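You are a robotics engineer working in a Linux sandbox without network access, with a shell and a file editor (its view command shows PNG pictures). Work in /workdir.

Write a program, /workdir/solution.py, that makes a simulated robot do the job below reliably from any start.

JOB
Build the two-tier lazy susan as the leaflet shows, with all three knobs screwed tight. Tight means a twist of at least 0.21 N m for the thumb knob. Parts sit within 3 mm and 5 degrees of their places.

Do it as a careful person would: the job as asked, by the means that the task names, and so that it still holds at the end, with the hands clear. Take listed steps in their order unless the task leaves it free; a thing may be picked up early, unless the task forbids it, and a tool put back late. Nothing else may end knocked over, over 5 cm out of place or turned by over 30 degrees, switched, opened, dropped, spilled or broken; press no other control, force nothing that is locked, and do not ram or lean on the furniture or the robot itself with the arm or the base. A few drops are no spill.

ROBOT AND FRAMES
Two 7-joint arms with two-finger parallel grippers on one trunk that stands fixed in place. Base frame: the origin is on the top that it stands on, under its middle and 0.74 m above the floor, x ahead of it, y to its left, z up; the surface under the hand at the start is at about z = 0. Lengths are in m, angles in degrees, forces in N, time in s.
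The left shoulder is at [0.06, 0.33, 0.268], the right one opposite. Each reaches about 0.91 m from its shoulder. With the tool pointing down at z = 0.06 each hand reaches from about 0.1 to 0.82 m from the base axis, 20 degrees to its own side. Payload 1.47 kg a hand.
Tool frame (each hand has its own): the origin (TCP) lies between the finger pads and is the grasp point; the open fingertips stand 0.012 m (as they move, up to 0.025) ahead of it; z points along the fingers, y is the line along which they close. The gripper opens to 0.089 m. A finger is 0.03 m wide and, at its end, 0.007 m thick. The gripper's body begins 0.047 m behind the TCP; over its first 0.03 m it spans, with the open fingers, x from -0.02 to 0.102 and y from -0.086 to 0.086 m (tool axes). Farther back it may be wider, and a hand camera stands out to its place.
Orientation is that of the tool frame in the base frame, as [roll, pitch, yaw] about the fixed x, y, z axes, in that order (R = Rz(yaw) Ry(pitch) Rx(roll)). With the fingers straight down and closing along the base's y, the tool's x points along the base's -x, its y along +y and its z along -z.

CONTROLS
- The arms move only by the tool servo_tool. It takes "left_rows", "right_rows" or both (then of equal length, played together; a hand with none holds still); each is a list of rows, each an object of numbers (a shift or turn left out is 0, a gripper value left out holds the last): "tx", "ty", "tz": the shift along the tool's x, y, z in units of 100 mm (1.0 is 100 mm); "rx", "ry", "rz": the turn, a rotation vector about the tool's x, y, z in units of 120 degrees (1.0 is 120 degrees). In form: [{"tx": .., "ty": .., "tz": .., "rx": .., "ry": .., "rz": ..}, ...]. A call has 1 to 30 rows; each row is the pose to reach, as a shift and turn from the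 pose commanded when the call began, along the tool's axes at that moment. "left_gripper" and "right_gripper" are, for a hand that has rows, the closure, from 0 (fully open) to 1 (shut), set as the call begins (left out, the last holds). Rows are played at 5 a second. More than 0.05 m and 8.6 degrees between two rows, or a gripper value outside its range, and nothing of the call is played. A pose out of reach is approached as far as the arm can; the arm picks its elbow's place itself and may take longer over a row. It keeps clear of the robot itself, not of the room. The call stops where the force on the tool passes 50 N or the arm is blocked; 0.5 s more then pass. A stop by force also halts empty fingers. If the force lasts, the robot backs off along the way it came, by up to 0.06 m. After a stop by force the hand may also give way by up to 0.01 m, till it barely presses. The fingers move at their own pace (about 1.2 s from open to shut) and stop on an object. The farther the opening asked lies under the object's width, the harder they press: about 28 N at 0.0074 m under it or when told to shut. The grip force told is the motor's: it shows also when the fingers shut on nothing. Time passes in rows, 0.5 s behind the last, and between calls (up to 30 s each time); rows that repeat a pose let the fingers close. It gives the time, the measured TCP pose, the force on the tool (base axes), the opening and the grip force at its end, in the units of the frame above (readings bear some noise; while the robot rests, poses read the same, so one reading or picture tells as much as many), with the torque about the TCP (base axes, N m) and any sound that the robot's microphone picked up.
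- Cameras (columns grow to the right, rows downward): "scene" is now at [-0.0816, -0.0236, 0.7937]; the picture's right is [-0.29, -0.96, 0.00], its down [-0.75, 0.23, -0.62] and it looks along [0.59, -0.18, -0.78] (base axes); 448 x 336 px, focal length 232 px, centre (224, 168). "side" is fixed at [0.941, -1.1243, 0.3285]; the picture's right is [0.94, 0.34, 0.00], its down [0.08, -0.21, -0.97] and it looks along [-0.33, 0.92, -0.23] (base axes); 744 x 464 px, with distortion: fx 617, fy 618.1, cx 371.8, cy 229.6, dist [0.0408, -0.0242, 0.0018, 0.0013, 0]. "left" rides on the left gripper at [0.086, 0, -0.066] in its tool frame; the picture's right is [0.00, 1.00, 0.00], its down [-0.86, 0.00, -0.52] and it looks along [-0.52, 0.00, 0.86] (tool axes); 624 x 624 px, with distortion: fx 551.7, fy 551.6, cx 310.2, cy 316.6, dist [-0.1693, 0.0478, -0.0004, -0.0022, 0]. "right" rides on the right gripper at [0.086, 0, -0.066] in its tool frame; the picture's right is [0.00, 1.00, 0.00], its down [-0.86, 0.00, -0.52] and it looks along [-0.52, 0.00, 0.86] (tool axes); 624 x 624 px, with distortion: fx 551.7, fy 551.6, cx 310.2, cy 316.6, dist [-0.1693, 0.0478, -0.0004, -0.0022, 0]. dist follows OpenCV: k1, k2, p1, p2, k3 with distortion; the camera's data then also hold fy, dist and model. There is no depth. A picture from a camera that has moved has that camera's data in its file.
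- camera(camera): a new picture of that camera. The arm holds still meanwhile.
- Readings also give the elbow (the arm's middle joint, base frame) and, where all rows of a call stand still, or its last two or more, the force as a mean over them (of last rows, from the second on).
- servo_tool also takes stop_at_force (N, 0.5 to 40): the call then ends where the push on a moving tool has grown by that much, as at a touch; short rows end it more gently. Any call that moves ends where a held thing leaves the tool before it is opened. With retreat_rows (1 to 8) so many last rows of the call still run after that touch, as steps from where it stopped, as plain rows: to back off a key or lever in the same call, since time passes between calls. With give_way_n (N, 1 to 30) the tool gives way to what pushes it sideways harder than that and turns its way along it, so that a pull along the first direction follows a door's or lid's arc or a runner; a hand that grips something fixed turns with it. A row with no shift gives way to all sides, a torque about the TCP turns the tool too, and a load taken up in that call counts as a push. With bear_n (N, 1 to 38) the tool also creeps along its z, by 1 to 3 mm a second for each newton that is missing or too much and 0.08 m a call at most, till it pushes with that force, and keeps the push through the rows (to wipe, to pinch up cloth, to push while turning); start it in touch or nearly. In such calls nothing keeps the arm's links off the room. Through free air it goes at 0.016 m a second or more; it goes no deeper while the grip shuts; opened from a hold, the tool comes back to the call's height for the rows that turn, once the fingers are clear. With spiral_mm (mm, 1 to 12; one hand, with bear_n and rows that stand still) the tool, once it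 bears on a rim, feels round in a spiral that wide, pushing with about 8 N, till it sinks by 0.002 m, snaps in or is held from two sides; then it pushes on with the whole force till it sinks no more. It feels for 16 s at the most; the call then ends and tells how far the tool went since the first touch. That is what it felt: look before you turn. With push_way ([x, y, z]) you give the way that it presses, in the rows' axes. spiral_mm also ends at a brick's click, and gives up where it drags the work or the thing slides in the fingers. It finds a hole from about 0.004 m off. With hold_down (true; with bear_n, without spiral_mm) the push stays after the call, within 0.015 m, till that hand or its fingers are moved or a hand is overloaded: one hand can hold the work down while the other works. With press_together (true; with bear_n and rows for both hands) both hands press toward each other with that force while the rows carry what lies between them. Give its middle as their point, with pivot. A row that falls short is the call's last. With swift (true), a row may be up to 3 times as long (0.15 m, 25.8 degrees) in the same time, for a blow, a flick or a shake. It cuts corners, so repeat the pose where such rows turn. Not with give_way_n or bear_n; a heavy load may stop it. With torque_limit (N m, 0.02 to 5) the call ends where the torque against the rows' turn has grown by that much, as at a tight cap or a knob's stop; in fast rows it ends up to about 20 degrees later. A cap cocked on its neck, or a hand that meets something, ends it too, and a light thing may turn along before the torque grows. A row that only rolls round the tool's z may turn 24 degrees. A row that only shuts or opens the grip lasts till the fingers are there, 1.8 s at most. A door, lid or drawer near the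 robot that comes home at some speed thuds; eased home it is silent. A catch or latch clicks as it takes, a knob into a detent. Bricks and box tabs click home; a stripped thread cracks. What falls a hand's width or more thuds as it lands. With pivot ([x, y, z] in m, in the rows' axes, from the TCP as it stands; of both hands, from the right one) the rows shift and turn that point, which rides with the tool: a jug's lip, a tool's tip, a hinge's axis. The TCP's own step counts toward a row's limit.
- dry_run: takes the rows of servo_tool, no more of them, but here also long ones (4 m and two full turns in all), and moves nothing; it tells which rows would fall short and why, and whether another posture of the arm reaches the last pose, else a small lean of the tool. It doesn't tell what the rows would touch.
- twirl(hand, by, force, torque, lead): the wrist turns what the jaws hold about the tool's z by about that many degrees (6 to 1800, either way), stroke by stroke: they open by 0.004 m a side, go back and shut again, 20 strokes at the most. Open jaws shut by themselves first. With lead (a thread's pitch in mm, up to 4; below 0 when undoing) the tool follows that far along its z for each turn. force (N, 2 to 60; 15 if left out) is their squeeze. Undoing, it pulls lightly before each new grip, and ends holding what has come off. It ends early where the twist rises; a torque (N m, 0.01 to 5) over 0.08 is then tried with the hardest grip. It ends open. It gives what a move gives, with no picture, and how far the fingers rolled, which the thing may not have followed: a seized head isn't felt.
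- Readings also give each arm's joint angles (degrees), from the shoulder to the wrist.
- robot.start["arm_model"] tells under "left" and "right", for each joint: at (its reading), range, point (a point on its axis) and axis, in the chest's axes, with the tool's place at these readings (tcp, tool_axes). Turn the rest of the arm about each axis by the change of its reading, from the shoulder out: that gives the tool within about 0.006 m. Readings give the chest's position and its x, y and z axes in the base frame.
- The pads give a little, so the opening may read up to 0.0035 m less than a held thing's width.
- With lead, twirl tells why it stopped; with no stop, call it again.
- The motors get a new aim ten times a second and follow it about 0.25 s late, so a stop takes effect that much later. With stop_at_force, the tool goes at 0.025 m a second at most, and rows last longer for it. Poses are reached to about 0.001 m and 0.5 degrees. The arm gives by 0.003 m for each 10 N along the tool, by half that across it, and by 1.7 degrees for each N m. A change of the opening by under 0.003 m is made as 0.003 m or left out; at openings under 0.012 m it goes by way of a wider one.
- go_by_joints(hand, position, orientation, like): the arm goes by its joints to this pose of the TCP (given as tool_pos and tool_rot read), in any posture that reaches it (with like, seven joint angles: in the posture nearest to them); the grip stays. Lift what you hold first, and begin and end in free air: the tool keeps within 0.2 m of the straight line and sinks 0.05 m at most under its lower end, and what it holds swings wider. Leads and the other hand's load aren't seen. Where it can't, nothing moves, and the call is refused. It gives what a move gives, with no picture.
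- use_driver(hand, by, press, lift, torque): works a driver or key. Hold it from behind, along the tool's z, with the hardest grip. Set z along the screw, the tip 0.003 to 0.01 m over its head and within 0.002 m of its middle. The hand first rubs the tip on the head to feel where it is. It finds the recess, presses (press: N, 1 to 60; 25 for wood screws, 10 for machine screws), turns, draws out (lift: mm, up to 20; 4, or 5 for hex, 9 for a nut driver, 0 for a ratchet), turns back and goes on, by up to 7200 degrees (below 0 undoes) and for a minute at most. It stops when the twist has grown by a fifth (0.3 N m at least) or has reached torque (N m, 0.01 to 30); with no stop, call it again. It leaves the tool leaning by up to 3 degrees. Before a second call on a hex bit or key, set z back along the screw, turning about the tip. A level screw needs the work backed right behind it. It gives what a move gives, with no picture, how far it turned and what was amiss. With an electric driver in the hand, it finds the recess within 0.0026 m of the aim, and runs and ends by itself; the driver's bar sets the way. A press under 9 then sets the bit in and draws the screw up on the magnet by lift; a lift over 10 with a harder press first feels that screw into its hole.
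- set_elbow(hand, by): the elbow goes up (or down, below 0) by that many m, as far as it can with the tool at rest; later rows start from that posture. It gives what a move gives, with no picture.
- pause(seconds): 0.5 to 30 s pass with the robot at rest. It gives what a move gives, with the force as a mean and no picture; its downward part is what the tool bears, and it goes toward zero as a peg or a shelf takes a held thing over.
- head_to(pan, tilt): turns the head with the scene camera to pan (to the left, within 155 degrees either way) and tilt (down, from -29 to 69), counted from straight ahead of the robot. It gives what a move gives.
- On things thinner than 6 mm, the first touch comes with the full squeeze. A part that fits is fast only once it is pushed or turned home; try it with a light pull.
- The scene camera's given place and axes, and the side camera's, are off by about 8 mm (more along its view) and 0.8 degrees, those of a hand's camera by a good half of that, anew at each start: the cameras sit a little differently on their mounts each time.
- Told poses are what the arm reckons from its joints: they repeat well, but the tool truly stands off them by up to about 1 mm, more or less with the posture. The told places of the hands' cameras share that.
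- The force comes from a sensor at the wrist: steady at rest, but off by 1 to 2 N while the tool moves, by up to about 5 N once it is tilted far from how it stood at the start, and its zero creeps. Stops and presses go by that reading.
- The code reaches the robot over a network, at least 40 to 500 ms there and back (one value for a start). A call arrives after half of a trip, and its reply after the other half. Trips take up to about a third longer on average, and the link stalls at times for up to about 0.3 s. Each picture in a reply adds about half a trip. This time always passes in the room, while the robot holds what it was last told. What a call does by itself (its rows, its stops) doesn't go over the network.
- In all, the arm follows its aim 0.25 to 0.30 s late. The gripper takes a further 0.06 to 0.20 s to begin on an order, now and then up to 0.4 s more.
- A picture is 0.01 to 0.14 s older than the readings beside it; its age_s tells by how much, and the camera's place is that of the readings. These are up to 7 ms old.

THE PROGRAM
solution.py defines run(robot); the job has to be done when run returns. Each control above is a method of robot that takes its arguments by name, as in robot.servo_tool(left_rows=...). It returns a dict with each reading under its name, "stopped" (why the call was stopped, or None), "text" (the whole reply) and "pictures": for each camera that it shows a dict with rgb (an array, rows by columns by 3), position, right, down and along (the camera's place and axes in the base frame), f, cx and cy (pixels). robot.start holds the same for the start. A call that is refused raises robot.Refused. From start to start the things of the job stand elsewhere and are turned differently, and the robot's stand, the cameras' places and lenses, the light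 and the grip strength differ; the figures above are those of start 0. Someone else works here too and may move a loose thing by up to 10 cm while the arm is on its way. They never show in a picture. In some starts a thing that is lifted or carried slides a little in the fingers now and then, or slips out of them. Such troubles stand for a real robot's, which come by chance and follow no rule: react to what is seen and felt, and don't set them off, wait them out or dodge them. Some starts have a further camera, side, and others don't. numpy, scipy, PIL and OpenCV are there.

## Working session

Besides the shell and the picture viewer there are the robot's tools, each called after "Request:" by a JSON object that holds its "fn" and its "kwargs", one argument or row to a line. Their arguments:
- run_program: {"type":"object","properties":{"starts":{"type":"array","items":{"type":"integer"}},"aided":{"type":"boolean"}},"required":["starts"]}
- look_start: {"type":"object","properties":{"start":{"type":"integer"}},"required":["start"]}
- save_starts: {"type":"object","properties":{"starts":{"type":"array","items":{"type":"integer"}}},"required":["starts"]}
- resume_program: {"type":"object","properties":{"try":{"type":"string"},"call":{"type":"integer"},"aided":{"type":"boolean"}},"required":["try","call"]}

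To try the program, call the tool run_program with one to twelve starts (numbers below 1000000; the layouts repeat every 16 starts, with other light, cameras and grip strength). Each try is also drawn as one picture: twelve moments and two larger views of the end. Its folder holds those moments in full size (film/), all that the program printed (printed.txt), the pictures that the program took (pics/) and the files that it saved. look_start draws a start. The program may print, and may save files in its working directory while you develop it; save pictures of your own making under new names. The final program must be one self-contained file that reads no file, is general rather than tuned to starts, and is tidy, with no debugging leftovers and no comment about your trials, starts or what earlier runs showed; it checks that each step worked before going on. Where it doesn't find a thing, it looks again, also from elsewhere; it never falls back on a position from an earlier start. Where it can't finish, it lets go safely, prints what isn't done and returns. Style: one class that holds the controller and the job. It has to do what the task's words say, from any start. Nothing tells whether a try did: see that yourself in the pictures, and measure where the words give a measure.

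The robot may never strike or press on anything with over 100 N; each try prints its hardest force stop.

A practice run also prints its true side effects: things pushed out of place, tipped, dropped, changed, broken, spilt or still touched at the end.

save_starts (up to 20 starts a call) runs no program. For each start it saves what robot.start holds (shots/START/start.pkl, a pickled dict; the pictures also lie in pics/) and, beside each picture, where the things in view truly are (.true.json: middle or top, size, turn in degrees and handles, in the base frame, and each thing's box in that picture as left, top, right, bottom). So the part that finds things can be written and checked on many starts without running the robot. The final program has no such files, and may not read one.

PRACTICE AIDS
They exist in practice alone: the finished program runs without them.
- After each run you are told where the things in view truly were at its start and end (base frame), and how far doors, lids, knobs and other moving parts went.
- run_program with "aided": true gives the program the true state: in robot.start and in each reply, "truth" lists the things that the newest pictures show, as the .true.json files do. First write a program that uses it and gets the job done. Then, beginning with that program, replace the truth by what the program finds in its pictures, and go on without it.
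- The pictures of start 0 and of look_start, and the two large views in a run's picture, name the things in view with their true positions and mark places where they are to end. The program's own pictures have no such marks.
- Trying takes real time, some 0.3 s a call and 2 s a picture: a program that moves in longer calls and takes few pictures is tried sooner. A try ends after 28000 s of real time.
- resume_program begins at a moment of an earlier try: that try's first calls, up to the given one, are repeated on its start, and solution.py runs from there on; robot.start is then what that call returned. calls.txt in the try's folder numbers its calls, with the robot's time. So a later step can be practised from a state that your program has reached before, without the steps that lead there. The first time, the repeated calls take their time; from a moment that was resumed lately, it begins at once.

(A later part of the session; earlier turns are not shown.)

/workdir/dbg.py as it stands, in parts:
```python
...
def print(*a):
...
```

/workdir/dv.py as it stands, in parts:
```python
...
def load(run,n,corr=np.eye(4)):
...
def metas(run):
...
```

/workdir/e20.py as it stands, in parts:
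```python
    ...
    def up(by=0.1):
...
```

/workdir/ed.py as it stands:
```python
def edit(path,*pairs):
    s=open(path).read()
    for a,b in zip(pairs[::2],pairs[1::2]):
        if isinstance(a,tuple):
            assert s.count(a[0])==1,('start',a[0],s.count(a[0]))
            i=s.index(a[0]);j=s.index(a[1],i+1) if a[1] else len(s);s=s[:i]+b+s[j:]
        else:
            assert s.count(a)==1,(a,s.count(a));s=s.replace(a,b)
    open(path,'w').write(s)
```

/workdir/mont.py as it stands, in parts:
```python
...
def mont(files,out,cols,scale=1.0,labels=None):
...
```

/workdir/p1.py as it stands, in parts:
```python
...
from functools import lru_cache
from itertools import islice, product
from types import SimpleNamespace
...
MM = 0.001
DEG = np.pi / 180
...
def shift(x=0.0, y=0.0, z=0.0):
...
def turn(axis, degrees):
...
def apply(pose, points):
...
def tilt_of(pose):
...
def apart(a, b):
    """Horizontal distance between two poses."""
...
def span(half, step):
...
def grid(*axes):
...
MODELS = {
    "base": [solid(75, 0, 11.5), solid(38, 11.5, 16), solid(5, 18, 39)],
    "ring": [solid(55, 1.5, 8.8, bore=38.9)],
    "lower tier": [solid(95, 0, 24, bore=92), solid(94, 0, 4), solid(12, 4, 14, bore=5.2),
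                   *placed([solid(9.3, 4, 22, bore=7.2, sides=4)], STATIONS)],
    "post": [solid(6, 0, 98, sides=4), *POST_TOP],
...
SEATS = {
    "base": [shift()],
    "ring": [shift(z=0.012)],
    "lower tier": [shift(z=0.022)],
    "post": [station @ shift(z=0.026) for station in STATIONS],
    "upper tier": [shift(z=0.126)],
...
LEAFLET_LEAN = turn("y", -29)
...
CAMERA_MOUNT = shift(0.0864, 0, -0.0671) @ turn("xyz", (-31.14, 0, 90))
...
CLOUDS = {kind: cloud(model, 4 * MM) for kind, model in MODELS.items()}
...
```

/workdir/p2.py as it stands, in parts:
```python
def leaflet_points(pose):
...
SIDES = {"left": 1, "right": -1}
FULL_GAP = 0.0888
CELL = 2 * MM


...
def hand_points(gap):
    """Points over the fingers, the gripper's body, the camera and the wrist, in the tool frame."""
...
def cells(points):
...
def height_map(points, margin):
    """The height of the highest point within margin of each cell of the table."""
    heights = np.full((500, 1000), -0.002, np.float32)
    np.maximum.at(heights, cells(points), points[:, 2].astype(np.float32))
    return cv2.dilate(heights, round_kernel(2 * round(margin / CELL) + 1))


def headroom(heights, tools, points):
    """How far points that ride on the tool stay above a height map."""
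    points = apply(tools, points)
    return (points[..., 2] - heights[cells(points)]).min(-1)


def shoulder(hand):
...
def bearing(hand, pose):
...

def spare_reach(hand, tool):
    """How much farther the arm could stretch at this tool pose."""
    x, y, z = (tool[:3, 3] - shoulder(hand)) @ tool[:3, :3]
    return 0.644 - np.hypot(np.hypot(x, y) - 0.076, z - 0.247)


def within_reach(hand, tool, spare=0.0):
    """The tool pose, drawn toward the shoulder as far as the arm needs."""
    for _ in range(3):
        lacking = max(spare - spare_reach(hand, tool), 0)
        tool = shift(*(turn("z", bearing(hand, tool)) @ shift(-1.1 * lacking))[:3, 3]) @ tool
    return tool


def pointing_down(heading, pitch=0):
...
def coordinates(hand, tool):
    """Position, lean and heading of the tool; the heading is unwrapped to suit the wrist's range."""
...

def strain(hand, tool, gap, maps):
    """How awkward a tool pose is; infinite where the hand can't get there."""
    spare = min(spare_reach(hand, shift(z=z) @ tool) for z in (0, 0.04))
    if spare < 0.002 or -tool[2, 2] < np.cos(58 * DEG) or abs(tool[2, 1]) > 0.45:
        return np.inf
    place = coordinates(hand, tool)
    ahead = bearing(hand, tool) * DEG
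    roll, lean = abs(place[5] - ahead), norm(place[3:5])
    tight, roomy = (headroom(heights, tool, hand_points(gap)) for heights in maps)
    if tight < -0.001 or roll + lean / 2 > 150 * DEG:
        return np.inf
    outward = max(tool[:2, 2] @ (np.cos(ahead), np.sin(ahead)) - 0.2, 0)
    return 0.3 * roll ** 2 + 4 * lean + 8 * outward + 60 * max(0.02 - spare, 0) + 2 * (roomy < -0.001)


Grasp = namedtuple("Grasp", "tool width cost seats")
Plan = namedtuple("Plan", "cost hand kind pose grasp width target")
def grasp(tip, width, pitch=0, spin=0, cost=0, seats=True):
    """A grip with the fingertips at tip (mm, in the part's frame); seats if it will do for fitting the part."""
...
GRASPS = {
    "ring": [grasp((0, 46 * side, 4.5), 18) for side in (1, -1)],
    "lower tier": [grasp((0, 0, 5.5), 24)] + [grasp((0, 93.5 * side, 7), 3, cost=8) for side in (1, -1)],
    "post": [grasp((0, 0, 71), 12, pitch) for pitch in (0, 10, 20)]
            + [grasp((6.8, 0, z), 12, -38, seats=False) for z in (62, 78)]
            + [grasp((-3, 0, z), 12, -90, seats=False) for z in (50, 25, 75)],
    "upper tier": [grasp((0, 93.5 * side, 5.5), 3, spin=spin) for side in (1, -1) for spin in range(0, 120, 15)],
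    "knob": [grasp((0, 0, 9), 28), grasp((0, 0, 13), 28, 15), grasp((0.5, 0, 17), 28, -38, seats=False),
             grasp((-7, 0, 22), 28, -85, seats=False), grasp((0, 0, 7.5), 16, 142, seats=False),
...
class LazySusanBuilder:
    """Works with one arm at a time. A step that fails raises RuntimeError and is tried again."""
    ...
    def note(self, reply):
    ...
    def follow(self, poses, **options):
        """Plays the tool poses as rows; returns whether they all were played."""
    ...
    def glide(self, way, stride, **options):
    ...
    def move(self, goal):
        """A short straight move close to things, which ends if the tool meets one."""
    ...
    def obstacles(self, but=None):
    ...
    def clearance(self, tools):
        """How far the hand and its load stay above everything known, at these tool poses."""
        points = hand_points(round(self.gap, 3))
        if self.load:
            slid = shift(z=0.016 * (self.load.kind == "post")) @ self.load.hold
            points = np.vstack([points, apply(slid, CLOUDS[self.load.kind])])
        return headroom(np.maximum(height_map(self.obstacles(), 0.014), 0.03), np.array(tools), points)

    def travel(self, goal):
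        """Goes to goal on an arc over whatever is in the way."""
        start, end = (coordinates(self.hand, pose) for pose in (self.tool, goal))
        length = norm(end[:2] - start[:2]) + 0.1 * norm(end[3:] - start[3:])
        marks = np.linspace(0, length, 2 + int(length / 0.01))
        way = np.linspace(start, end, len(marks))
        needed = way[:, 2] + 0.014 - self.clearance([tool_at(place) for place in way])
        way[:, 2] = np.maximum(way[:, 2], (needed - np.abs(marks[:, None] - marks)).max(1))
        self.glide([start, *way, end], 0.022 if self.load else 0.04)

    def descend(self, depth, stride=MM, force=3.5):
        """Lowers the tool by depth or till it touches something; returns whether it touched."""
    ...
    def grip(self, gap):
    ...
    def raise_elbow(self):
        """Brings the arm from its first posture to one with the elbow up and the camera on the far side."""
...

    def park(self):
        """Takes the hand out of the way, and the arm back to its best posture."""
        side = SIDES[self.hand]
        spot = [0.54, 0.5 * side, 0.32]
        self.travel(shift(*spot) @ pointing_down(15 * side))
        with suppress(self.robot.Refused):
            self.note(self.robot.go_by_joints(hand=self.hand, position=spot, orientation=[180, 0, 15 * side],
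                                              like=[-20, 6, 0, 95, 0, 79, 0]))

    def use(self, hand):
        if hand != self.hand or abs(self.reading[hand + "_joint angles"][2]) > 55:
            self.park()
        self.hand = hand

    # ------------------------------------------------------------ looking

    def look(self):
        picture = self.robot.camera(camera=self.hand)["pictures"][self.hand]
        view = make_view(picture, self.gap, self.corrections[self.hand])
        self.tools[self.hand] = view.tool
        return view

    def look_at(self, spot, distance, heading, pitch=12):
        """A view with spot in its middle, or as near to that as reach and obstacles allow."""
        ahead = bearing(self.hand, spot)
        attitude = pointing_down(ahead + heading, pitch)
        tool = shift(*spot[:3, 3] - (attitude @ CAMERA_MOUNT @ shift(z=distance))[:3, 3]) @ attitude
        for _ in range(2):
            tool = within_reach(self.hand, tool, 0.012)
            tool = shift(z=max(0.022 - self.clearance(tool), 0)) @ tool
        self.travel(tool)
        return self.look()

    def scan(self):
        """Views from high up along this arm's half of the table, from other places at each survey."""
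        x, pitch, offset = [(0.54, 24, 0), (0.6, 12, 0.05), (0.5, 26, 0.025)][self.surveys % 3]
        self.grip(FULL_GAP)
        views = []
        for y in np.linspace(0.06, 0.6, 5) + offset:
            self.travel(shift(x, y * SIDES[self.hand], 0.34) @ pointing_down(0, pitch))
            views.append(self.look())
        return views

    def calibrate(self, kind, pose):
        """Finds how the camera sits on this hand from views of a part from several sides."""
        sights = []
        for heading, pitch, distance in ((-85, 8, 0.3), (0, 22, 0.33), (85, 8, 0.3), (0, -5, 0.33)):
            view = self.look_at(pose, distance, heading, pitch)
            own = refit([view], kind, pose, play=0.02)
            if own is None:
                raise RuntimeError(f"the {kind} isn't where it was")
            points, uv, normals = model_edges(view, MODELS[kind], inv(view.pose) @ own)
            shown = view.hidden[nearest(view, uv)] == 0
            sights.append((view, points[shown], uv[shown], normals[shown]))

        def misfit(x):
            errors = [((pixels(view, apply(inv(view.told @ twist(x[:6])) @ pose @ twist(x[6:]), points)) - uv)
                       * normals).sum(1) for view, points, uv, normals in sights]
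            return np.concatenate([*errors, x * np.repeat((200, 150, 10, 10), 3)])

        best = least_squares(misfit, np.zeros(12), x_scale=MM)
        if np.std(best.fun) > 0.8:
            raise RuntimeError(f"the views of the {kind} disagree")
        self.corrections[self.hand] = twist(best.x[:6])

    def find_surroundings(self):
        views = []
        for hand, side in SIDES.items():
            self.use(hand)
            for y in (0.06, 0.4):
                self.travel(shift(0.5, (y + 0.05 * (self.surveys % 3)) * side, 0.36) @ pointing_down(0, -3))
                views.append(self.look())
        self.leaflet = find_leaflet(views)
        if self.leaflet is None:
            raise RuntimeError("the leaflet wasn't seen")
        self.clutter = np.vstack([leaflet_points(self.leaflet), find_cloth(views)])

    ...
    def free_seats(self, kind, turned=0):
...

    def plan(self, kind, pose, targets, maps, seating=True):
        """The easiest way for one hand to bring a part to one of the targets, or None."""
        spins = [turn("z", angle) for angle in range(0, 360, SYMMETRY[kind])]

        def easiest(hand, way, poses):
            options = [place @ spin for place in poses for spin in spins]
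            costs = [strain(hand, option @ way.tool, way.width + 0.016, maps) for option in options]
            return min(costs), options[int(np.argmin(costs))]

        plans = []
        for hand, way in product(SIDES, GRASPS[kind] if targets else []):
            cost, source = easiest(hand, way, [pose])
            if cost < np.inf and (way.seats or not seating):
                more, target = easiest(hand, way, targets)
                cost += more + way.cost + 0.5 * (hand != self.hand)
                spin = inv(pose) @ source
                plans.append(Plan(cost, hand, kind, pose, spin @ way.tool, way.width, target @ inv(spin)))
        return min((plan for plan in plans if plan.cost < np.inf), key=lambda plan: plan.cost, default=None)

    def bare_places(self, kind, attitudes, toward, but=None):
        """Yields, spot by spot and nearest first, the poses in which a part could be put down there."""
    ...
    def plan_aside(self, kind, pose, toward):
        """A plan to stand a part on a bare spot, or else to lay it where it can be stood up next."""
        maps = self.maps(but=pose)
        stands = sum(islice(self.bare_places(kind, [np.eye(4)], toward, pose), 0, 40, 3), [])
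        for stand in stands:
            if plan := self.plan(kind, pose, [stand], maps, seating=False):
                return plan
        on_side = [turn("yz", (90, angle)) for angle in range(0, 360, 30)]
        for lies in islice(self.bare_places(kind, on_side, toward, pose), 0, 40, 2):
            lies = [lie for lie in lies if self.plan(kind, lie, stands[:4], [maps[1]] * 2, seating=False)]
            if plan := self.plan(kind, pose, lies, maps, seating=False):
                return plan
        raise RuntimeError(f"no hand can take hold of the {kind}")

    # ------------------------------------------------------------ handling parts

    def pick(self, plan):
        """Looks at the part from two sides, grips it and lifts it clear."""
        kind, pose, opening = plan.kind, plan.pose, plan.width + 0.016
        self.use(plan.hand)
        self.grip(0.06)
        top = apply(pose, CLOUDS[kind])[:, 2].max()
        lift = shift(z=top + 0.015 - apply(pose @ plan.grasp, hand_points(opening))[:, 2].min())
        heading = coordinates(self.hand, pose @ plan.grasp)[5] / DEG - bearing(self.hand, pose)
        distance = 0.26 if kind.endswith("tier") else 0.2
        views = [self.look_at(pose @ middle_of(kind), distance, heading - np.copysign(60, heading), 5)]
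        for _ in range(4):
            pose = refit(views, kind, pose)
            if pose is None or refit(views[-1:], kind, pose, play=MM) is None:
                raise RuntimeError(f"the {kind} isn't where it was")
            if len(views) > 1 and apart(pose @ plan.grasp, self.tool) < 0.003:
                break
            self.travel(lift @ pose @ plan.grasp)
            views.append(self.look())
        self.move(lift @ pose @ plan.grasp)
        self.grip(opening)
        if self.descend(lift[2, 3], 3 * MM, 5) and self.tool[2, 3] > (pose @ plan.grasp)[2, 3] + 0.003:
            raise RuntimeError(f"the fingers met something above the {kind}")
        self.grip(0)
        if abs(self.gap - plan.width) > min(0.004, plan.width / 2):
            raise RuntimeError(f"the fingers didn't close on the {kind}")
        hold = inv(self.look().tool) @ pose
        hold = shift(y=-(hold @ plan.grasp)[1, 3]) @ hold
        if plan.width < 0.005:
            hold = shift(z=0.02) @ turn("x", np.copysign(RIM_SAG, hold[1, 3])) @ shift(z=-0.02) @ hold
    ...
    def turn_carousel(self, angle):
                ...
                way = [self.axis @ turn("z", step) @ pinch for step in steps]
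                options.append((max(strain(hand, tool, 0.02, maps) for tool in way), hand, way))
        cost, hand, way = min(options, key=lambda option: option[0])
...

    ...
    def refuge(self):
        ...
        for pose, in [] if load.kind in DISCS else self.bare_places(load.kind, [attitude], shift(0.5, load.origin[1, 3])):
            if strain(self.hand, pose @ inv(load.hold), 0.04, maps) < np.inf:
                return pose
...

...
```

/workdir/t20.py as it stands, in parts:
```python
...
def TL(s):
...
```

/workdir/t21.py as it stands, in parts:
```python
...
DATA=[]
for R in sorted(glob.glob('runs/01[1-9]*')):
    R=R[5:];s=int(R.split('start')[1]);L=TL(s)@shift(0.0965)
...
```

```bash
cd /workdir; python3 - <<'E'
from ed import edit
edit('p1.py',"from itertools import islice, product","from itertools import chain, islice, product")
edit('p2.py',
("def spare_reach(hand, tool):","def within_reach"),'''def wrist_offset(hand, tool):
    """Where the wrist stands from the shoulder at this tool pose."""
    x, y, z = (tool[:3, 3] - shoulder(hand)) @ tool[:3, :3]
    share = 1 - 0.076 / np.hypot(x, y)
    return tool[:3, :3] @ (share * x, share * y, z - 0.247)


def spare_reach(hand, tool):
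    """How much farther the arm could stretch at this tool pose."""
    return FULL_REACH - norm(wrist_offset(hand, tool))


def arm_room(hand, tool, leaflet):
    """How far the arm, with its elbow straight up, stays from the leaflet's top edge."""
    x, y, z = wrist = wrist_offset(hand, tool)
    reach = np.clip(norm(wrist), 0.1, FULL_REACH)
    bend = np.arccos((UPPER_ARM ** 2 + reach ** 2 - FOREARM ** 2) / (2 * UPPER_ARM * reach))
    rise = np.degrees(np.arctan2(z, np.hypot(x, y)) + bend) + 10.2
    link = shift(*shoulder(hand)) @ turn("yz", (-rise, np.degrees(np.arctan2(y, x))))
    shaft, housing = grid(np.arange(0.05, 0.3, 0.025), 0, 0), grid((0.06, 0.08, 0.1), -0.07 * SIDES[hand], 0)
    forearm = np.linspace(apply(link, [(0.293, 0, -0.0525)])[0], shoulder(hand) + wrist, 12) - (0, 0, 0.025)
    arm = np.vstack([apply(link, shaft), apply(link, housing), forearm])
    edge = apply(leaflet @ LEAFLET_LEAN, grid(0, span(0.21, 0.015), 0.303))
    return norm(arm[:, None] - edge, axis=2).min() - 0.064


def drawn_back(hand, tool, distance):
    return shift(*(turn("z", bearing(hand, tool)) @ shift(-distance))[:3, 3]) @ tool


''',
'''        lacking = max(spare - spare_reach(hand, tool), 0)
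        tool = shift(*(turn("z", bearing(hand, tool)) @ shift(-1.1 * lacking))[:3, 3]) @ tool
''','''        tool = drawn_back(hand, tool, 1.1 * max(spare - spare_reach(hand, tool), 0))
''',
"FULL_GAP = 0.0888\n","FULL_GAP = 0.0888\nUPPER_ARM, FOREARM, FULL_REACH = 0.298, 0.351, 0.644\n",
("def strain(hand, tool, gap, maps):","Grasp = namedtuple"),"",
'''    def plan(self, kind, pose, targets, maps, seating=True):''','''    def strain(self, hand, tool, gap, maps, floor=0.0):
        """How awkward a tool pose is; infinite where the hand can't get there."""
        if -tool[2, 2] < np.cos(58 * DEG) or abs(tool[2, 1]) > 0.45:
            return np.inf
        lean = np.arccos(min(-tool[2, 2], 1))
        spare = min(spare_reach(hand, shift(z=z) @ tool) for z in (0, 0.05)) - 0.03 * lean ** 2
        if spare < 0.001:
            return np.inf
        ahead = bearing(hand, tool) * DEG
        roll = abs(coordinates(hand, tool)[5] - ahead)
        tight, roomy = (headroom(heights, tool, hand_points(gap), floor) for heights in maps)
        room = arm_room(hand, tool, self.leaflet) - 0.02 * lean ** 2
        if tight < -0.001 or room < -0.004 or roll + lean / 2 > 150 * DEG:
            return np.inf
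        outward = max(tool[:2, 2] @ (np.cos(ahead), np.sin(ahead)) - 0.2, 0)
        posture = 0.3 * roll ** 2 + 4 * lean + 4 * outward + 8 * abs(tool[2, 1])
        return posture + 60 * max(0.02 - spare, 0) + 150 * max(0.025 - room, 0) + 2 * (roomy < -0.001)

    def plan(self, kind, pose, targets, maps, seating=True):''',
'''            options = [place @ spin for place in poses for spin in spins]
            costs = [strain(hand, option @ way.tool, way.width + 0.016, maps) for option in options]
            return min(costs), options[int(np.argmin(costs))]
''','''            floors = [apply(place, CLOUDS[kind])[:, 2].min() for place in poses]
            options = [(self.strain(hand, place @ spin @ way.tool, way.width + 0.016, maps, floor), place @ spin)
                       for place, floor in zip(poses, floors) for spin in spins]
            return min(options, key=lambda option: option[0])
''',
'''def headroom(heights, tools, points):
    """How far points that ride on the tool stay above a height map."""
    points = apply(tools, points)
    return (points[..., 2] - heights[cells(points)]).min(-1)
''','''def headroom(heights, tools, points, floor=0.0):
    """How far points that ride on the tool stay above a height map and a floor."""
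    points = apply(tools, points)
    return (points[..., 2] - np.maximum(heights[cells(points)], floor)).min(-1)
''',
"np.full((500, 1000), -0.002, np.float32)","np.full((500, 1000), -0.01, np.float32)",
"headroom(np.maximum(height_map(self.obstacles(), 0.014), 0.03), np.array(tools), points)","headroom(height_map(self.obstacles(), 0.014), np.array(tools), points, 0.03)",
"max(strain(hand, tool, 0.02, maps)","max(self.strain(hand, tool, 0.02, maps)",
"            if strain(self.hand, pose","            if self.strain(self.hand, pose",
('''        for stand in stands:
            if plan''','''        raise RuntimeError(f"no hand can take hold'''),'''        on_side = [turn("yz", (90, angle)) for angle in range(0, 360, 30)]
        spots = list(islice(self.bare_places(kind, on_side, toward, pose), 0, 40, 4))
        handy = ([lie for lie in lies if self.plan(kind, lie, sum(stands[:4], []), [maps[1]] * 2, seating=False)]
                 for lies in spots)
        for targets in chain(stands, handy, spots) if self.plan(kind, pose, [pose], maps, seating=False) else []:
            if plan := self.plan(kind, pose, targets, maps, seating=False):
                return plan
''',
"stands = sum(islice(self.bare_places(kind, [np.eye(4)], toward, pose), 0, 40, 3), [])","stands = list(islice(self.bare_places(kind, [np.eye(4)], toward, pose), 0, 40, 3))",
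'"""A plan to stand a part on a bare spot, or else to lay it where it can be stood up next."""','"""A plan to stand a part on a bare spot, or else to lay it down, at best so that it can be stood up next."""',
('    "ring": [grasp','    "lower tier": [grasp'),'''    "ring": [grasp((0, 46 * side, 4.5), 18, pitch) for side in (1, -1) for pitch in (0, -10)],
''',
"for pitch in (0, 10, 20)]","for pitch in (0, -10, 10, 20)]",
('    "knob": [grasp','}\nDISCS'),'''    "knob": [grasp((0, 0, 9), 28), grasp((0, 0, 13), 28, 15), grasp((0, 0, 13), 28, -15),
             grasp((3, 0, 13.5), 28, -38, seats=False), grasp((-7, 0, 22), 28, -85, seats=False),
             grasp((0, 0, 7.5), 16, 142, seats=False), grasp((0, 0, 13), 16, 180, seats=False)],
''',
('    def travel(self, goal):','        needed = way'),'''    def travel(self, goal):
        """Goes to goal on an arc over whatever is in the way; a load is kept back from the table's far edge."""
        start, end = (coordinates(self.hand, pose) for pose in (self.tool, goal))
        length = norm(end[:2] - start[:2]) + 0.1 * norm(end[3:] - start[3:])
        marks = np.linspace(0, length, 2 + int(length / 0.006))
        way = np.linspace(start, end, len(marks))
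        if self.load:
            ramps = np.maximum(start[0] - 2.5 * marks, end[0] - (length - marks))
            way[:, 0] = np.minimum(way[:, 0], np.maximum(ramps, self.table.max_bound[0] - 0.11))
''',
('    def park(self):','    # ------------------------------------------------------------ looking'),'''    def face(self, spot):
        """Swings the raised hand round toward spot and sets the elbow straight up."""
        ahead = bearing(self.hand, spot)
        tool = shift(*shoulder(self.hand)) @ turn("z", ahead) @ shift(0.51, 0, 0.05) @ pointing_down(0)
        self.travel(tool)
        with suppress(self.robot.Refused):
            self.note(self.robot.go_by_joints(
                hand=self.hand, position=tool[:3, 3].tolist(), orientation=[180, 0, float(ahead)],
                like=[-SIDES[self.hand] * float(ahead), 6, 0, 95, 0, 79, 0]))

    def park(self):
        self.face(shift(0.54, 0.5 * SIDES[self.hand]))

    def use(self, hand):
        if hand != self.hand:
            self.park()
        elif abs(self.reading[hand + "_joint angles"][2]) > 30:
            self.face(self.tool)
        self.hand = hand

''',
('    def look_at(self','    def scan(self'),'''    def look_from(self, tool):
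        """A view from this tool pose, or from as near to it as reach and obstacles allow."""
        for _ in range(2):
            tool = within_reach(self.hand, tool, 0.012)
            for _ in range(0 if self.leaflet is None else 12):
                tool = drawn_back(self.hand, tool, 0.008 * (arm_room(self.hand, tool, self.leaflet) < 0.012))
            tool = shift(z=max(0.022 - self.clearance(tool), 0)) @ tool
        self.travel(tool)
        return self.look()

    def look_at(self, spot, distance, heading, pitch=12):
        attitude = pointing_down(bearing(self.hand, spot) + heading, pitch)
        return self.look_from(shift(*(spot - attitude @ CAMERA_MOUNT @ shift(z=distance))[:3, 3]) @ attitude)

''',
('''        views = []
        for y in np.linspace(0.06, 0.6, 5) + offset:''','''
    def calibrate'''),'''        return [self.look_from(shift(x, y * SIDES[self.hand], 0.34) @ pointing_down(0, pitch))
                for y in np.linspace(0.06, 0.6, 5) + offset]
''',
'''                self.travel(shift(0.5, (y + 0.05 * (self.surveys % 3)) * side, 0.36) @ pointing_down(0, -3))
                views.append(self.look())
''','''                spot = shift(0.5, (y + 0.05 * (self.surveys % 3)) * side, 0.36)
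                views.append(self.look_from(spot @ pointing_down(0, -3)))
''',
'''        self.use(plan.hand)
        self.grip(0.06)
''','''        self.use(plan.hand)
        if arm_room(self.hand, pose @ plan.grasp, self.leaflet) < 0.06:
            self.face(pose)
        self.grip(0.06)
''',
'''        self.move(lift @ pose @ plan.grasp)
        self.grip(opening)
        if self.descend(lift[2, 3], 3 * MM, 5) and self.tool[2, 3] > (pose @ plan.grasp)[2, 3] + 0.003:
''','''        self.move(lift @ pose @ plan.grasp)
        if apart(pose @ plan.grasp, self.tool) > 0.004:
            raise RuntimeError(f"the {kind} is out of reach")
        self.grip(opening)
        if self.descend(lift[2, 3], 3 * MM, 5) and self.tool[2, 3] > (pose @ plan.grasp)[2, 3] + 0.0035:
''')
E
cat > t22.py <<'E'
from t21 import *
for R,n,hand,q,L,m,tool in DATA:
    if m and (R,n) in (('012_start1',429),('013_start1',315),('013_start13',389),('013_start13',551),('013_start7',329)) or (R,n) in (('013_start0',295),('013_start13',323),('013_start1',187),('013_start1',311),('013_start7',64),('013_start1',12)): print(R,n,q[:3],m,'%.0f'%(arm_room(hand,tool,L)*1e3))
def things(s):
    o={}
    for f in glob.glob(f'shots/{s}/pics/*.true.json')+glob.glob(f'shots/{s+16}/pics/*.true.json'):
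        for t in json.load(open(f)):
            for k in MODELS:
                if t['name']==NAMES.get(k,k):
                    P=shift(*t['centre'][:2],t['foot_top_z'][0])@turn('z',t['yaw']+90*k.endswith('tier'))
                    if t['tilt']>170:P=P@shift(z=.03)@turn('y',180)
                    if all(apart(P,Q)>.01 for Q in o.setdefault(k,[])):o[k].append(P)
    return o
def world(s):
    o=things(s);B=LazySusanBuilder.__new__(LazySusanBuilder)
    B.axis=o.pop('base')[0];B.built={k:[] for k in SEATS};B.built['base']=SEATS['base'];B.loose={k:o.get(k,[]) for k in GRASPS};B.hand='left';B.leaflet=TL(s)@shift(.0965);B.surveys=0;B.load=None
    B.clutter=leaflet_points(B.leaflet);B.table=Delaunay([p[:2,3] for ps in [[B.axis],*B.loose.values()] for p in ps]);return B
if __name__=='__main__':
  for s in range(16):
    if s==6: continue
    B=world(s);out=[];t=time.process_time()
    for kind in GRASPS:
        for pose in list(B.loose[kind]):
            maps=B.maps(but=pose)
            for angle in (0,40,-40,80,-80):
                p=B.plan(kind,pose,B.free_seats(kind,angle),maps)
                if p: break
            if p:
                B.axis=B.axis@turn('z',angle);B.hand=p.hand
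                r=[arm_room(p.hand,x@p.grasp,B.leaflet)*1e3 for x in (p.pose,p.target)]
                if min(r)<25 or p.cost>1.2 or angle: out.append('%s %s c%.1f r%.0f/%.0f t%.0f a%d'%(kind[:5],p.hand[0],p.cost,*r,180-tilt_of(p.pose@p.grasp),angle))
                B.built[kind]=B.built[kind]+[min(SEATS[kind],key=lambda q:apart(B.axis@q,p.target))]
            else: out.append(kind+' NONE t%.0f'%tilt_of(pose))
            B.loose[kind]=[q for q in B.loose[kind] if q is not pose]
    print(s,'%.0fs'%(time.process_time()-t),sum(map(len,B.built.values())),'; '.join(out))
E
sed -i "s/runs\/01\[1-9\]\*/runs\/01[1-3]*/" t21.py; python3 t22.py
```

```text
012_start1 429 [10, 62, -46] ('upper arm', '10') 3
013_start0 295 [18, 65, 47] None 30
013_start1 12 [-18, 6, -1] None 50
013_start1 187 [26, 52, 9] None 19
013_start1 311 [-20, 50, 4] None 5
013_start1 315 [-20, 52, 4] ('upper arm', '5') 2
013_start13 323 [23, 74, -6] None 9
013_start13 389 [74, 72, -13] ('forearm', '37') -53
013_start13 551 [76, 64, -15] ('upper arm', '13') -19
013_start7 64 [-21, 6, 2] None 29
013_start7 329 [30, 61, -16] ('upper arm', '31') -5Traceback (most recent call last):
  File "/workdir/t22.py", line 21, in <module>
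    B=world(s);out=[];t=time.process_time()
  File "/workdir/t22.py", line 15, in world
    o=things(s);B=LazySusanBuilder.__new__(LazySusanBuilder)
  File "/workdir/t22.py", line 9, in things
    if t['name']==NAMES.get(k,k):
       ~^^^^^^^^
TypeError: string indices must be integers, not 'str'
```

```bash
cd /workdir && sed -i "s/for t in json.load(open(f)):/for t in json.load(open(f))['things']:/" t22.py && python3 t22.py | tail -n +12
```

```text
0 1s 10 post r c0.2 r25/66 t0 a0; knob l c2.4 r170/88 t15 a0
1 1s 10 post l c1.3 r17/63 t0 a0; post r c3.8 r151/54 t20 a0; knob l c3.5 r2/55 t0 a0; knob l c3.3 r3/71 t0 a0
2 1s 10 knob r c2.6 r61/84 t0 a0
3 1s 10 
4 1s 10 knob l c1.5 r72/72 t0 a0
5 1s 10 knob l c2.4 r144/143 t15 a0
7 1s 9 knob l c1.2 r21/74 t0 a0; knob NONE t180
8 1s 10 upper r c0.5 r25/102 t0 a0; knob l c1.0 r18/79 t0 a0
9 1s 10 
10 1s 10 knob r c4.6 r30/75 t15 a0
11 1s 10 knob r c2.9 r57/70 t15 a0
12 1s 10 ring l c2.6 r9/29 t0 a0; upper l c1.4 r20/32 t0 a0; knob l c4.0 r-1/45 t0 a0; knob l c3.9 r-1/40 t0 a0
13 1s 9 knob NONE t180
14 1s 10 
15 1s 10 post r c0.3 r24/35 t0 a0; post r c1.0 r19/56 t0 a0
```

```bash
cd /workdir && python3 - <<'E'
from ed import edit
edit('p2.py',"150 * max(0.025 - room, 0) +","(120 * max(0.025 - room, 0)) ** 2 +")
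E
python3 t22.py | tail -n +12 | grep -E "^(1|7|8|12|15) "; cat t18.py
```

```text
1 1s 10 post l c1.0 r17/63 t0 a0; post r c3.8 r151/54 t20 a0; knob l c3.4 r18/77 t15 a0; knob l c5.0 r13/72 t15 a0
7 1s 9 knob l c0.8 r21/74 t0 a0; knob NONE t180
8 1s 10 upper r c0.4 r25/102 t0 a0; knob l c0.7 r18/79 t0 a0
12 1s 10 ring l c4.0 r9/29 t0 a0; upper l c1.0 r20/32 t0 a0; knob l c9.1 r5/32 t15 a0; knob l c9.6 r-1/45 t0 a0
15 1s 10 post r c0.1 r24/35 t0 a0; post r c0.7 r19/56 t0 a0
from dv import *
for R,si,kind in (('012_start7',0,'knob'),('012_start4',2,'post'),('012_start4',2,'knob'),('012_start0',4,'knob')):
    ss=surveys(R);first=min(n for n,m in metas(R).items() if m['axis'] is not None);B=fake(R,first)
    B.table=Delaunay([pose[:2,3] for poses in [[B.axis],*B.loose.values()] for pose in poses])
    B.clutter=np.vstack([B.clutter]+[apply(pose,cloud([solid(12,0,12,sides=4)],4*MM)) for pose in B.loose['post']])
    if si: B.built=fake(R,ss[si][0]).built
    t0=time.time();B.take_stock(SV(R,ss[si]));print(R,'%.0fs'%(time.time()-t0),S(B.axis),[S(p) for p in B.loose[kind]])
    if kind=='knob':
        for k in ('ring','lower tier','post','upper tier'): B.built[k]=SEATS[k];B.loose[k]=[]
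    B.loose[kind]=[p for p in B.loose[kind] if tilt_of(p)>20]
    for p in list(B.loose[kind]):
        for step in range(3):
            t0=time.time()
            try: pl=B.plan_aside(kind,p,shift(.5,p[1,3]))
            except RuntimeError as e: print('  ',e,'%.0fs'%(time.time()-t0));break
            print('  %.0fs'%(time.time()-t0),pl.hand,'%.1f'%pl.cost,S(p@pl.grasp),'->',S(pl.target),S(pl.target@pl.grasp))
            B.loose[kind]=[q for q in B.loose[kind] if q is not p]+[pl.target];p=pl.target
            if tilt_of(p)<5: break
```

```bash
cd /workdir && cat > e21.py <<'E'

def run(robot):
    B = LazySusanBuilder(robot)
    def lean():
        return [k[9:] for k in B.reading if 'leant' in k]
    def go(tool):
        B.glide([coordinates(B.hand, p) for p in (B.tool, tool)], 0.02)
    def at(az, r, z): return shift(0.06, 0.33) @ turn('z', az) @ shift(r, 0, z) @ pointing_down(0)
    J = lambda: [round(j) for j in B.reading['left_joint angles'][:3]]
    print('start', J())
    B.hand = 'right'; B.raise_elbow(); B.hand = 'left'
    B.follow([shift(z=z) @ B.tool for z in np.linspace(0, 0.38 - B.tool[2, 3], 5)[1:]])
    t = at(-22, 0.51, 0.36)
    B.note(robot.go_by_joints(hand='left', position=t[:3, 3].tolist(), orientation=[180, 0, -22], like=[22, 6, 0, 95, 0, 79, 0])); print(J(), lean())
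    for az in range(-20, 36, 5):
        B.face(at(az, 0.51, 0.3)); out = [az, J(), lean()]
        if lean(): print(*out); break
        if az % 10 == 0:
            for r in (0.6, 0.63, 0.66, 0.69):
                go(at(az, r, 0.085)); out += [J()[:2], *lean()]
                if lean(): break
        print(*out)
    robot.head_to(pan=50, tilt=62)
    robot.camera(camera='scene')
E
cat p1.py p2.py e21.py > solution.py
```

```text
(no output)
```

Request:
{"fn": "run_program", "kwargs": {
  "starts": [12],
  "aided": true
}}

```text
start 12: the program ran to its end; ended at 90 s after 45 calls; force stops 0; side effects: none; picture: runs/015_start12/film.png
truly, at the start (base frame, m): lazy susan base middle [0.469, 0.034, 0.021], turned 105.0 degrees; ball ring middle [0.606, 0.219, 0.014], turned 78.0 degrees; lower tier middle [0.437, -0.306, 0.021], turned -175.0 degrees; square post middle [0.589, -0.145, 0.066], turned 87.0 degrees; square post middle [0.591, -0.21, 0.066], turned 87.0 degrees; square post middle [0.588, -0.275, 0.066], turned 87.0 degrees; upper tier middle [0.418, 0.403, 0.017], turned -88.0 degrees; thumb knob middle [0.59, 0.345, 0.024], turned -90.0 degrees; thumb knob middle [0.559, 0.411, 0.024], turned -126.0 degrees; thumb knob middle [0.418, 0.176, 0.024], turned 125.0 degrees; lower tier board middle [0.479, -0.25, 0.011], turned 87.0 degrees; upper tier board middle [0.475, 0.31, 0.005], turned 90.0 degrees; lazy susan leaflet middle [0.188, 0.046, 0.133], turned 97.0 degrees
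truly, at the end (base frame, m): lazy susan base middle [0.469, 0.034, 0.021], turned 105.0 degrees; ball ring middle [0.606, 0.219, 0.014], turned 78.0 degrees; lower tier middle [0.437, -0.306, 0.021], turned -175.0 degrees; square post middle [0.589, -0.145, 0.066], turned 87.0 degrees; square post middle [0.591, -0.21, 0.066], turned 87.0 degrees; square post middle [0.588, -0.275, 0.066], turned 87.0 degrees; upper tier middle [0.418, 0.403, 0.017], turned -88.0 degrees; thumb knob middle [0.59, 0.345, 0.024], turned -90.0 degrees; thumb knob middle [0.559, 0.411, 0.024], turned -126.0 degrees; thumb knob middle [0.418, 0.176, 0.024], turned 125.0 degrees; small yellow t-shirt middle [0.252, 0.611, 0.032], its own corners (two of the hem, then the upper outer ends) [[0.331, 0.615, 0.001], [0.259, 0.607, 0.001], [0.203, 0.709, 0.001], [0.307, 0.534, 0.001]], the middle of its top edge [0.168, 0.634, 0.005], 21% lying open; lower tier board middle [0.479, -0.25, 0.011], turned 87.0 degrees; upper tier board middle [0.475, 0.31, 0.005], turned 90.0 degrees
start [86, -40, -48]
[23, 7, -1] []
-20 [22, 6, -2] [] [21, 34] [21, 40] [20, 46] [20, 54] upper arm leant on something, up to 24 N
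-15 [17, 6, -2] []
-10 [14, 6, -5] [] [10, 34] [10, 40] [10, 46] [10, 54] upper arm leant on something, up to 30 N
-5 [7, 6, -2] []
0 [4, 6, -4] [] [0, 34] [0, 40] upper arm leant on something, up to 13 N
5 [-3, 6, -2] []
10 [-5, 6, -5] [] [-10, 34] [-10, 40] [-10, 46] upper arm leant on something, up to 22 N
15 [-13, 6, -3] []
20 [-15, 6, -5] [] [-19, 34] upper arm leant on something, up to 5 N
25 [-22, 6, -4] []
30 [-24, 6, -6] [] [-29, 34] upper arm leant on something, up to 4 N
35 [-30, 6, -5] []
```

```bash
cd /workdir && cat > t23.py <<'E'
from t22 import *
L12=TL(12)@shift(.0965)
extra=[(21,34,0),(21,40,0),(20,46,0),(20,54,24),(10,40,0),(10,46,0),(10,54,30),(0,34,0),(0,40,13),(-10,34,0),(-10,40,0),(-10,46,22),(-19,34,5),(-29,34,4),(-15,6,0),(-30,6,0),(4,6,0)]
D=[('12',0,'left',[a,b],L12,f) for a,b,f in extra]
for R,n,hand,q,L,m,tool in DATA:
    if abs(q[0])<90 and q[1]>0 and not (R=='013_start13' and hand=='right'): D.append((R,n,hand,q[:2],L,int(m[1]) if m else 0))
def rel(hand,q,L):
    s=SIDES[hand];link=shift(*shoulder(hand))@turn('yz',(q[1]-90,-s*q[0]))
    return apply(inv(link)@L@LEAFLET_LEAN,grid(0,s*np.arange(.21,0,-.005),.303))*(1,-s,-1)
E=np.array([rel(*d[2:5]) for d in D]);F=np.array([d[5] for d in D])
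def dist(a0,i0,a1,i1,r0,r1):
    t=np.linspace(0,1,12)[:,None];C=np.array([a0,i0,0])*(1-t)+np.array([a1,i1,0])*t;r=(r0*(1-t)+r1*t)[:,0]
    return (norm(E[:,:,None]*1e3-C,axis=3)-r).min((1,2))
if __name__=='__main__':
  for d,e in zip(D[:17],E): print(d[3],d[5],(e[0]*1e3).round(),(e[8]*1e3).round())
  for P in ((60,70,100,70,64,64),(0,70,100,70,55,64),(0,100,100,100,40,64),(0,100,80,100,35,60),(0,90,90,90,40,62)):
    x=dist(*P);near=(F==0)&(x<2)
    print(P,'touch',x[F>0].round().astype(int).tolist(),'free',np.sort(x[near]).round().astype(int).tolist()[:16])
E
python3 t23.py | tail -n +12
```

```text
[21, 34] 0 [41. 58. 66.] [52. 93. 82.]
[21, 40] 0 [48. 58. 62.] [60. 93. 76.]
[20, 46] 0 [53. 59. 56.] [66. 95. 68.]
[20, 54] 24 [61. 59. 48.] [75. 95. 58.]
[10, 40] 0 [40. 71. 52.] [ 48. 110.  61.]
[10, 46] 0 [45. 71. 48.] [ 54. 110.  56.]
[10, 54] 30 [51. 71. 41.] [ 61. 110.  48.]
[0, 34] 0 [27. 82. 45.] [ 30. 121.  49.]
[0, 40] 13 [31. 82. 42.] [ 35. 121.  46.]
[-10, 34] 0 [18. 90. 33.] [ 17. 130.  31.]
[-10, 40] 0 [22. 90. 31.] [ 20. 130.  29.]
[-10, 46] 22 [25. 90. 28.] [ 23. 130.  27.]
[-19, 34] 5 [10. 94. 21.] [  6. 133.  14.]
[-29, 34] 4 [ 1. 97.  7.] [ -7. 134.  -6.]
[-15, 6] 0 [ 0. 92. 30.] [ -0. 132.  24.]
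[-30, 6] 0 [-3. 97.  5.] [ -4. 134. -11.]
[4, 6] 0 [ 3. 78. 58.] [  4. 117.  66.]
(60, 70, 100, 70, 64, 64) touch [-15, -22, -12, -15, -5, 1, 9, 9, 20, 6, 9, 10, 7, 0, 0, 3, -6, -10, -10, -3] free [-14, -11, -8, -8, -7, -7, -3, 0]
(0, 70, 100, 70, 55, 64) touch [-12, -19, -14, -23, -24, -27, 9, 9, 20, 6, 9, 10, 7, 2, 2, 5, -6, -9, -9, -3] free [-28, -21, -19, -18, -11, -11, -6, -3, -3]
(0, 100, 100, 100, 40, 64) touch [-1, -9, -5, -19, -23, -35, 17, 17, 25, 14, 17, 18, 15, 2, 2, 5, -7, -11, -11, -4] free [-36, -16, -13, -12, -4, -4, -2, -2, -2, -2, -2, -2, -2, -2, -2, -2]
(0, 100, 80, 100, 35, 60) touch [-2, -10, -4, -16, -19, -30, 30, 30, 34, 27, 30, 31, 29, 2, 2, 4, -2, -6, -6, 1] free [-31, -13, -10, -8, -2, 0, 0, 0, 1, 1, 1, 1, 1, 2, 2, 2]
(0, 90, 90, 90, 40, 62) touch [-4, -11, -6, -19, -22, -30, 20, 20, 27, 17, 20, 22, 19, 2, 2, 5, -7, -11, -11, -4] free [-31, -16, -13, -11, -4, -2, -2]
```

```bash
cd /workdir && ls runs/015_start12/pics runs/015_start12/film | head -30 | tr '\n' ' '; python3 - <<'E'
from mont import *
import glob,numpy as np
f=sorted(glob.glob('runs/015_start12/pics/*scene.png'))[-1]
g=sorted(glob.glob('runs/015_start12/film/*.png'))
a=Image.open(f).convert('RGB');print(a.size,Image.open(g[0]).size)
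ims=[np.array(a.resize((672,504),Image.LANCZOS))]
b=Image.open(g[5]).convert('RGB');w,h=b.size;ims.append(np.array(b.crop((0,h*3//10,w*7//10,h)).resize((672,504),Image.LANCZOS)))
mont(ims,'/tmp/a.png',2)
E
```

```text
runs/015_start12/film: 00_0s.png 01_9s.png 02_22s.png 03_28s.png 04_35s.png 05_50s.png 06_55s.png 07_68s.png 08_75s.png 09_80s.png 10_90s.png 11_90s.png  runs/015_start12/pics: 000_left.json 000_left.png 000_right.json 000_right.png 000_scene.json 000_scene.png 000_side.json 000_side.png 058_scene.json 058_scene.png (448, 336) (640, 400)
```

View /tmp/a.png

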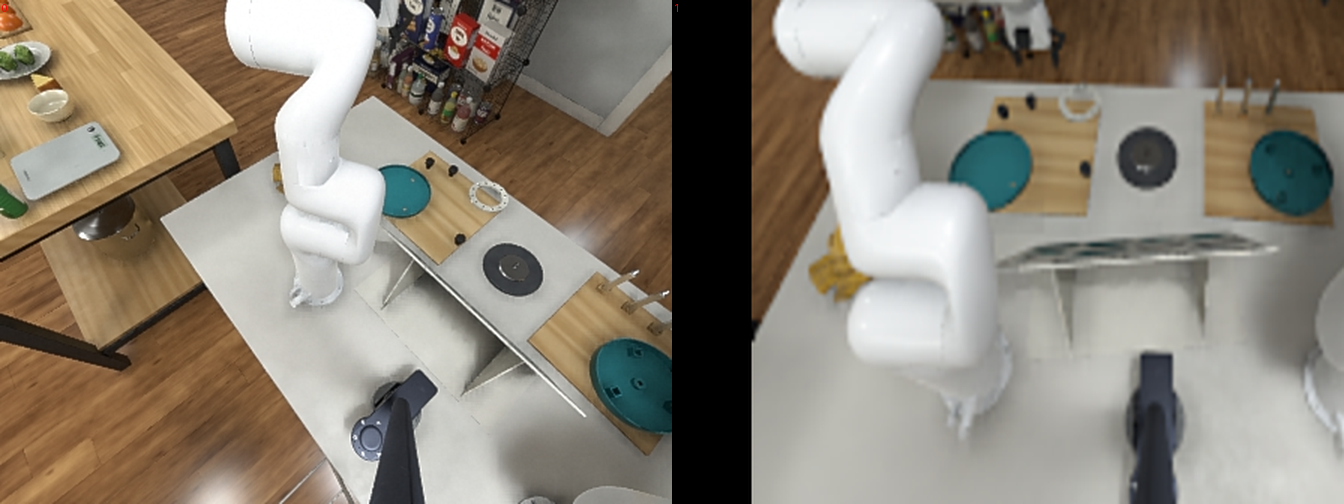

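```bash
cd /workdir && python3 - <<'E'
from t20 import *
j=json.load(open('runs/015_start12/pics/058_scene.json'))
def ray(u,v,z):
    d=np.array(j['along'])+np.array(j['right'])*(u-j['cx'])/j['f']+np.array(j['down'])*(v-j['cy'])/j['f'];p=np.array(j['position']);return p+d*(z-p[2])/d[2]
L=TL(12)@shift(.0965)
for n,(u,v,z) in dict(top_right=(585,415,.265),top_mid=(378,229,.265),strut_r=(464,393,0),strut_l=(382,309,0)).items(): print(n,ray(u/1.5,v/1.5,z)*1e3,apply(inv(L),[ray(u/1.5,v/1.5,z)])[0]*1e3)
print('housing end',ray(377/1.5,245/1.5,.268)*1e3-(60,330,0),'other end',ray(284/1.5,225/1.5,.268)*1e3-(60,330,0))
im=cv2.resize(np.array(Image.open('runs/015_start12/pics/058_scene.png').convert('RGB')),None,fx=4,fy=4,interpolation=cv2.INTER_CUBIC)
P=apply(L@LEAFLET_LEAN,np.vstack([grid(0,span(.21,.01),(0,.303)),grid(0,(-.21,.21),np.arange(0,.303,.01))]))-j['position']
for p in P: cv2.circle(im,(int(4*(j['cx']+j['f']*p@j['right']/(p@j['along']))),int(4*(j['cy']+j['f']*p@j['down']/(p@j['along'])))),2,(255,0,0),-1)
Image.fromarray(im[450:1150,700:1650]).save('/tmp/a.png')
E
```

```text
top_right [ 163.48 -165.26  265.  ] [-146.58 -206.7   265.  ]
top_mid [152.02 250.44 265.  ] [-107.3  207.3  265. ]
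strut_r [141.25 -82.19   0.  ] [-158.52 -121.53    0.  ]
strut_l [135.41 174.22   0.  ] [-133.07  133.67    0.  ]
housing end [  65.54 -104.43  268.  ] other end [-38.81  38.92 268.  ]
```

View /tmp/a.png

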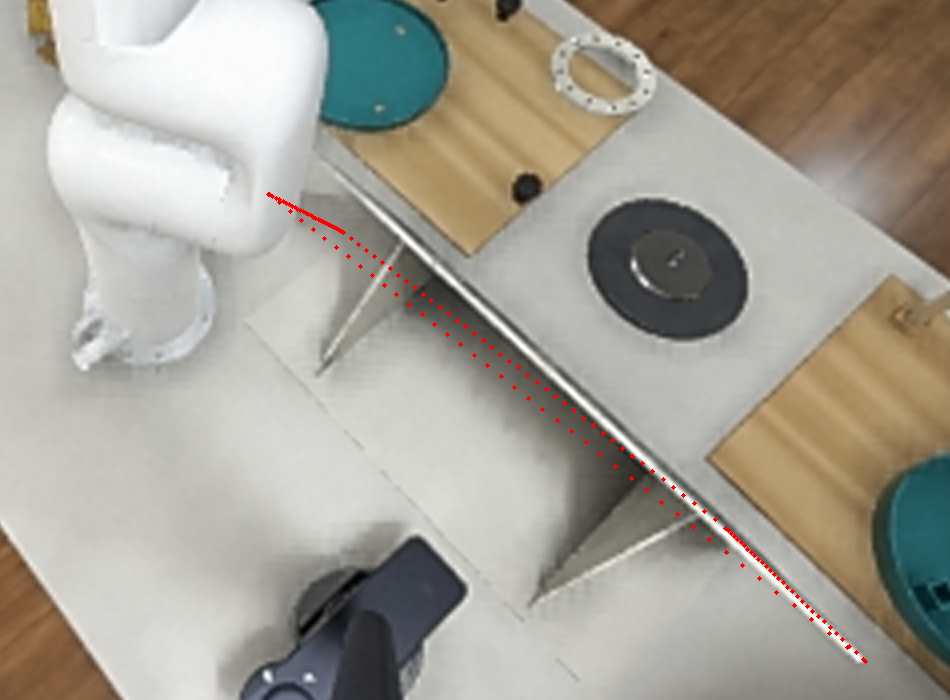

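```bash
cd /workdir; python3 - <<'E'
from t20 import *
for R in sorted(glob.glob('runs/01[123]*')):
    R=R[5:];o=[]
    for n,m in metas(R).items():
        for t in m['truth'] or []:
            if 'leaflet' in t['name']:
                s=(*t['centre'][:2],t['yaw'])
                if not o or o[-1][1]!=s:o.append((n,s))
    print(R,o[:5],len(o))
g=sorted(glob.glob('runs/015_start12/film/*.png'))
b=Image.open(g[5]).convert('RGB');b.crop((100,100,560,400)).resize((805,525),Image.LANCZOS).save('/tmp/a.png')
E
```

```text
011_start2 [(7, (0.29, -0.193, 82.0))] 1
012_start0 [(7, (0.256, -0.152, 83.0))] 1
012_start1 [(7, (0.264, 0.109, 100.0)), (434, (0.265, 0.109, 99.0)), (479, (0.266, 0.109, 99.0)), (486, (0.266, 0.11, 99.0))] 4
012_start10 [(7, (0.254, -0.132, 91.0))] 1
012_start3 [(7, (0.22, -0.074, 93.0))] 1
012_start4 [(7, (0.225, -0.054, 94.0))] 1
012_start7 [(7, (0.182, -0.003, 96.0))] 1
013_start0 [(8, (0.256, -0.152, 83.0)), (309, (0.257, -0.153, 84.0))] 2
013_start1 [(8, (0.264, 0.109, 100.0)), (320, (0.265, 0.109, 100.0))] 2
013_start10 [(8, (0.254, -0.132, 91.0))] 1
013_start13 [(8, (0.223, -0.002, 87.0)), (322, (0.224, -0.003, 87.0)), (336, (0.225, -0.003, 87.0)), (394, (0.223, -0.002, 88.0)), (513, (0.221, -0.002, 88.0))] 6
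013_start4 [(8, (0.225, -0.054, 94.0))] 1
013_start7 [(8, (0.182, -0.003, 96.0)), (347, (0.178, -0.01, 97.0))] 2
```

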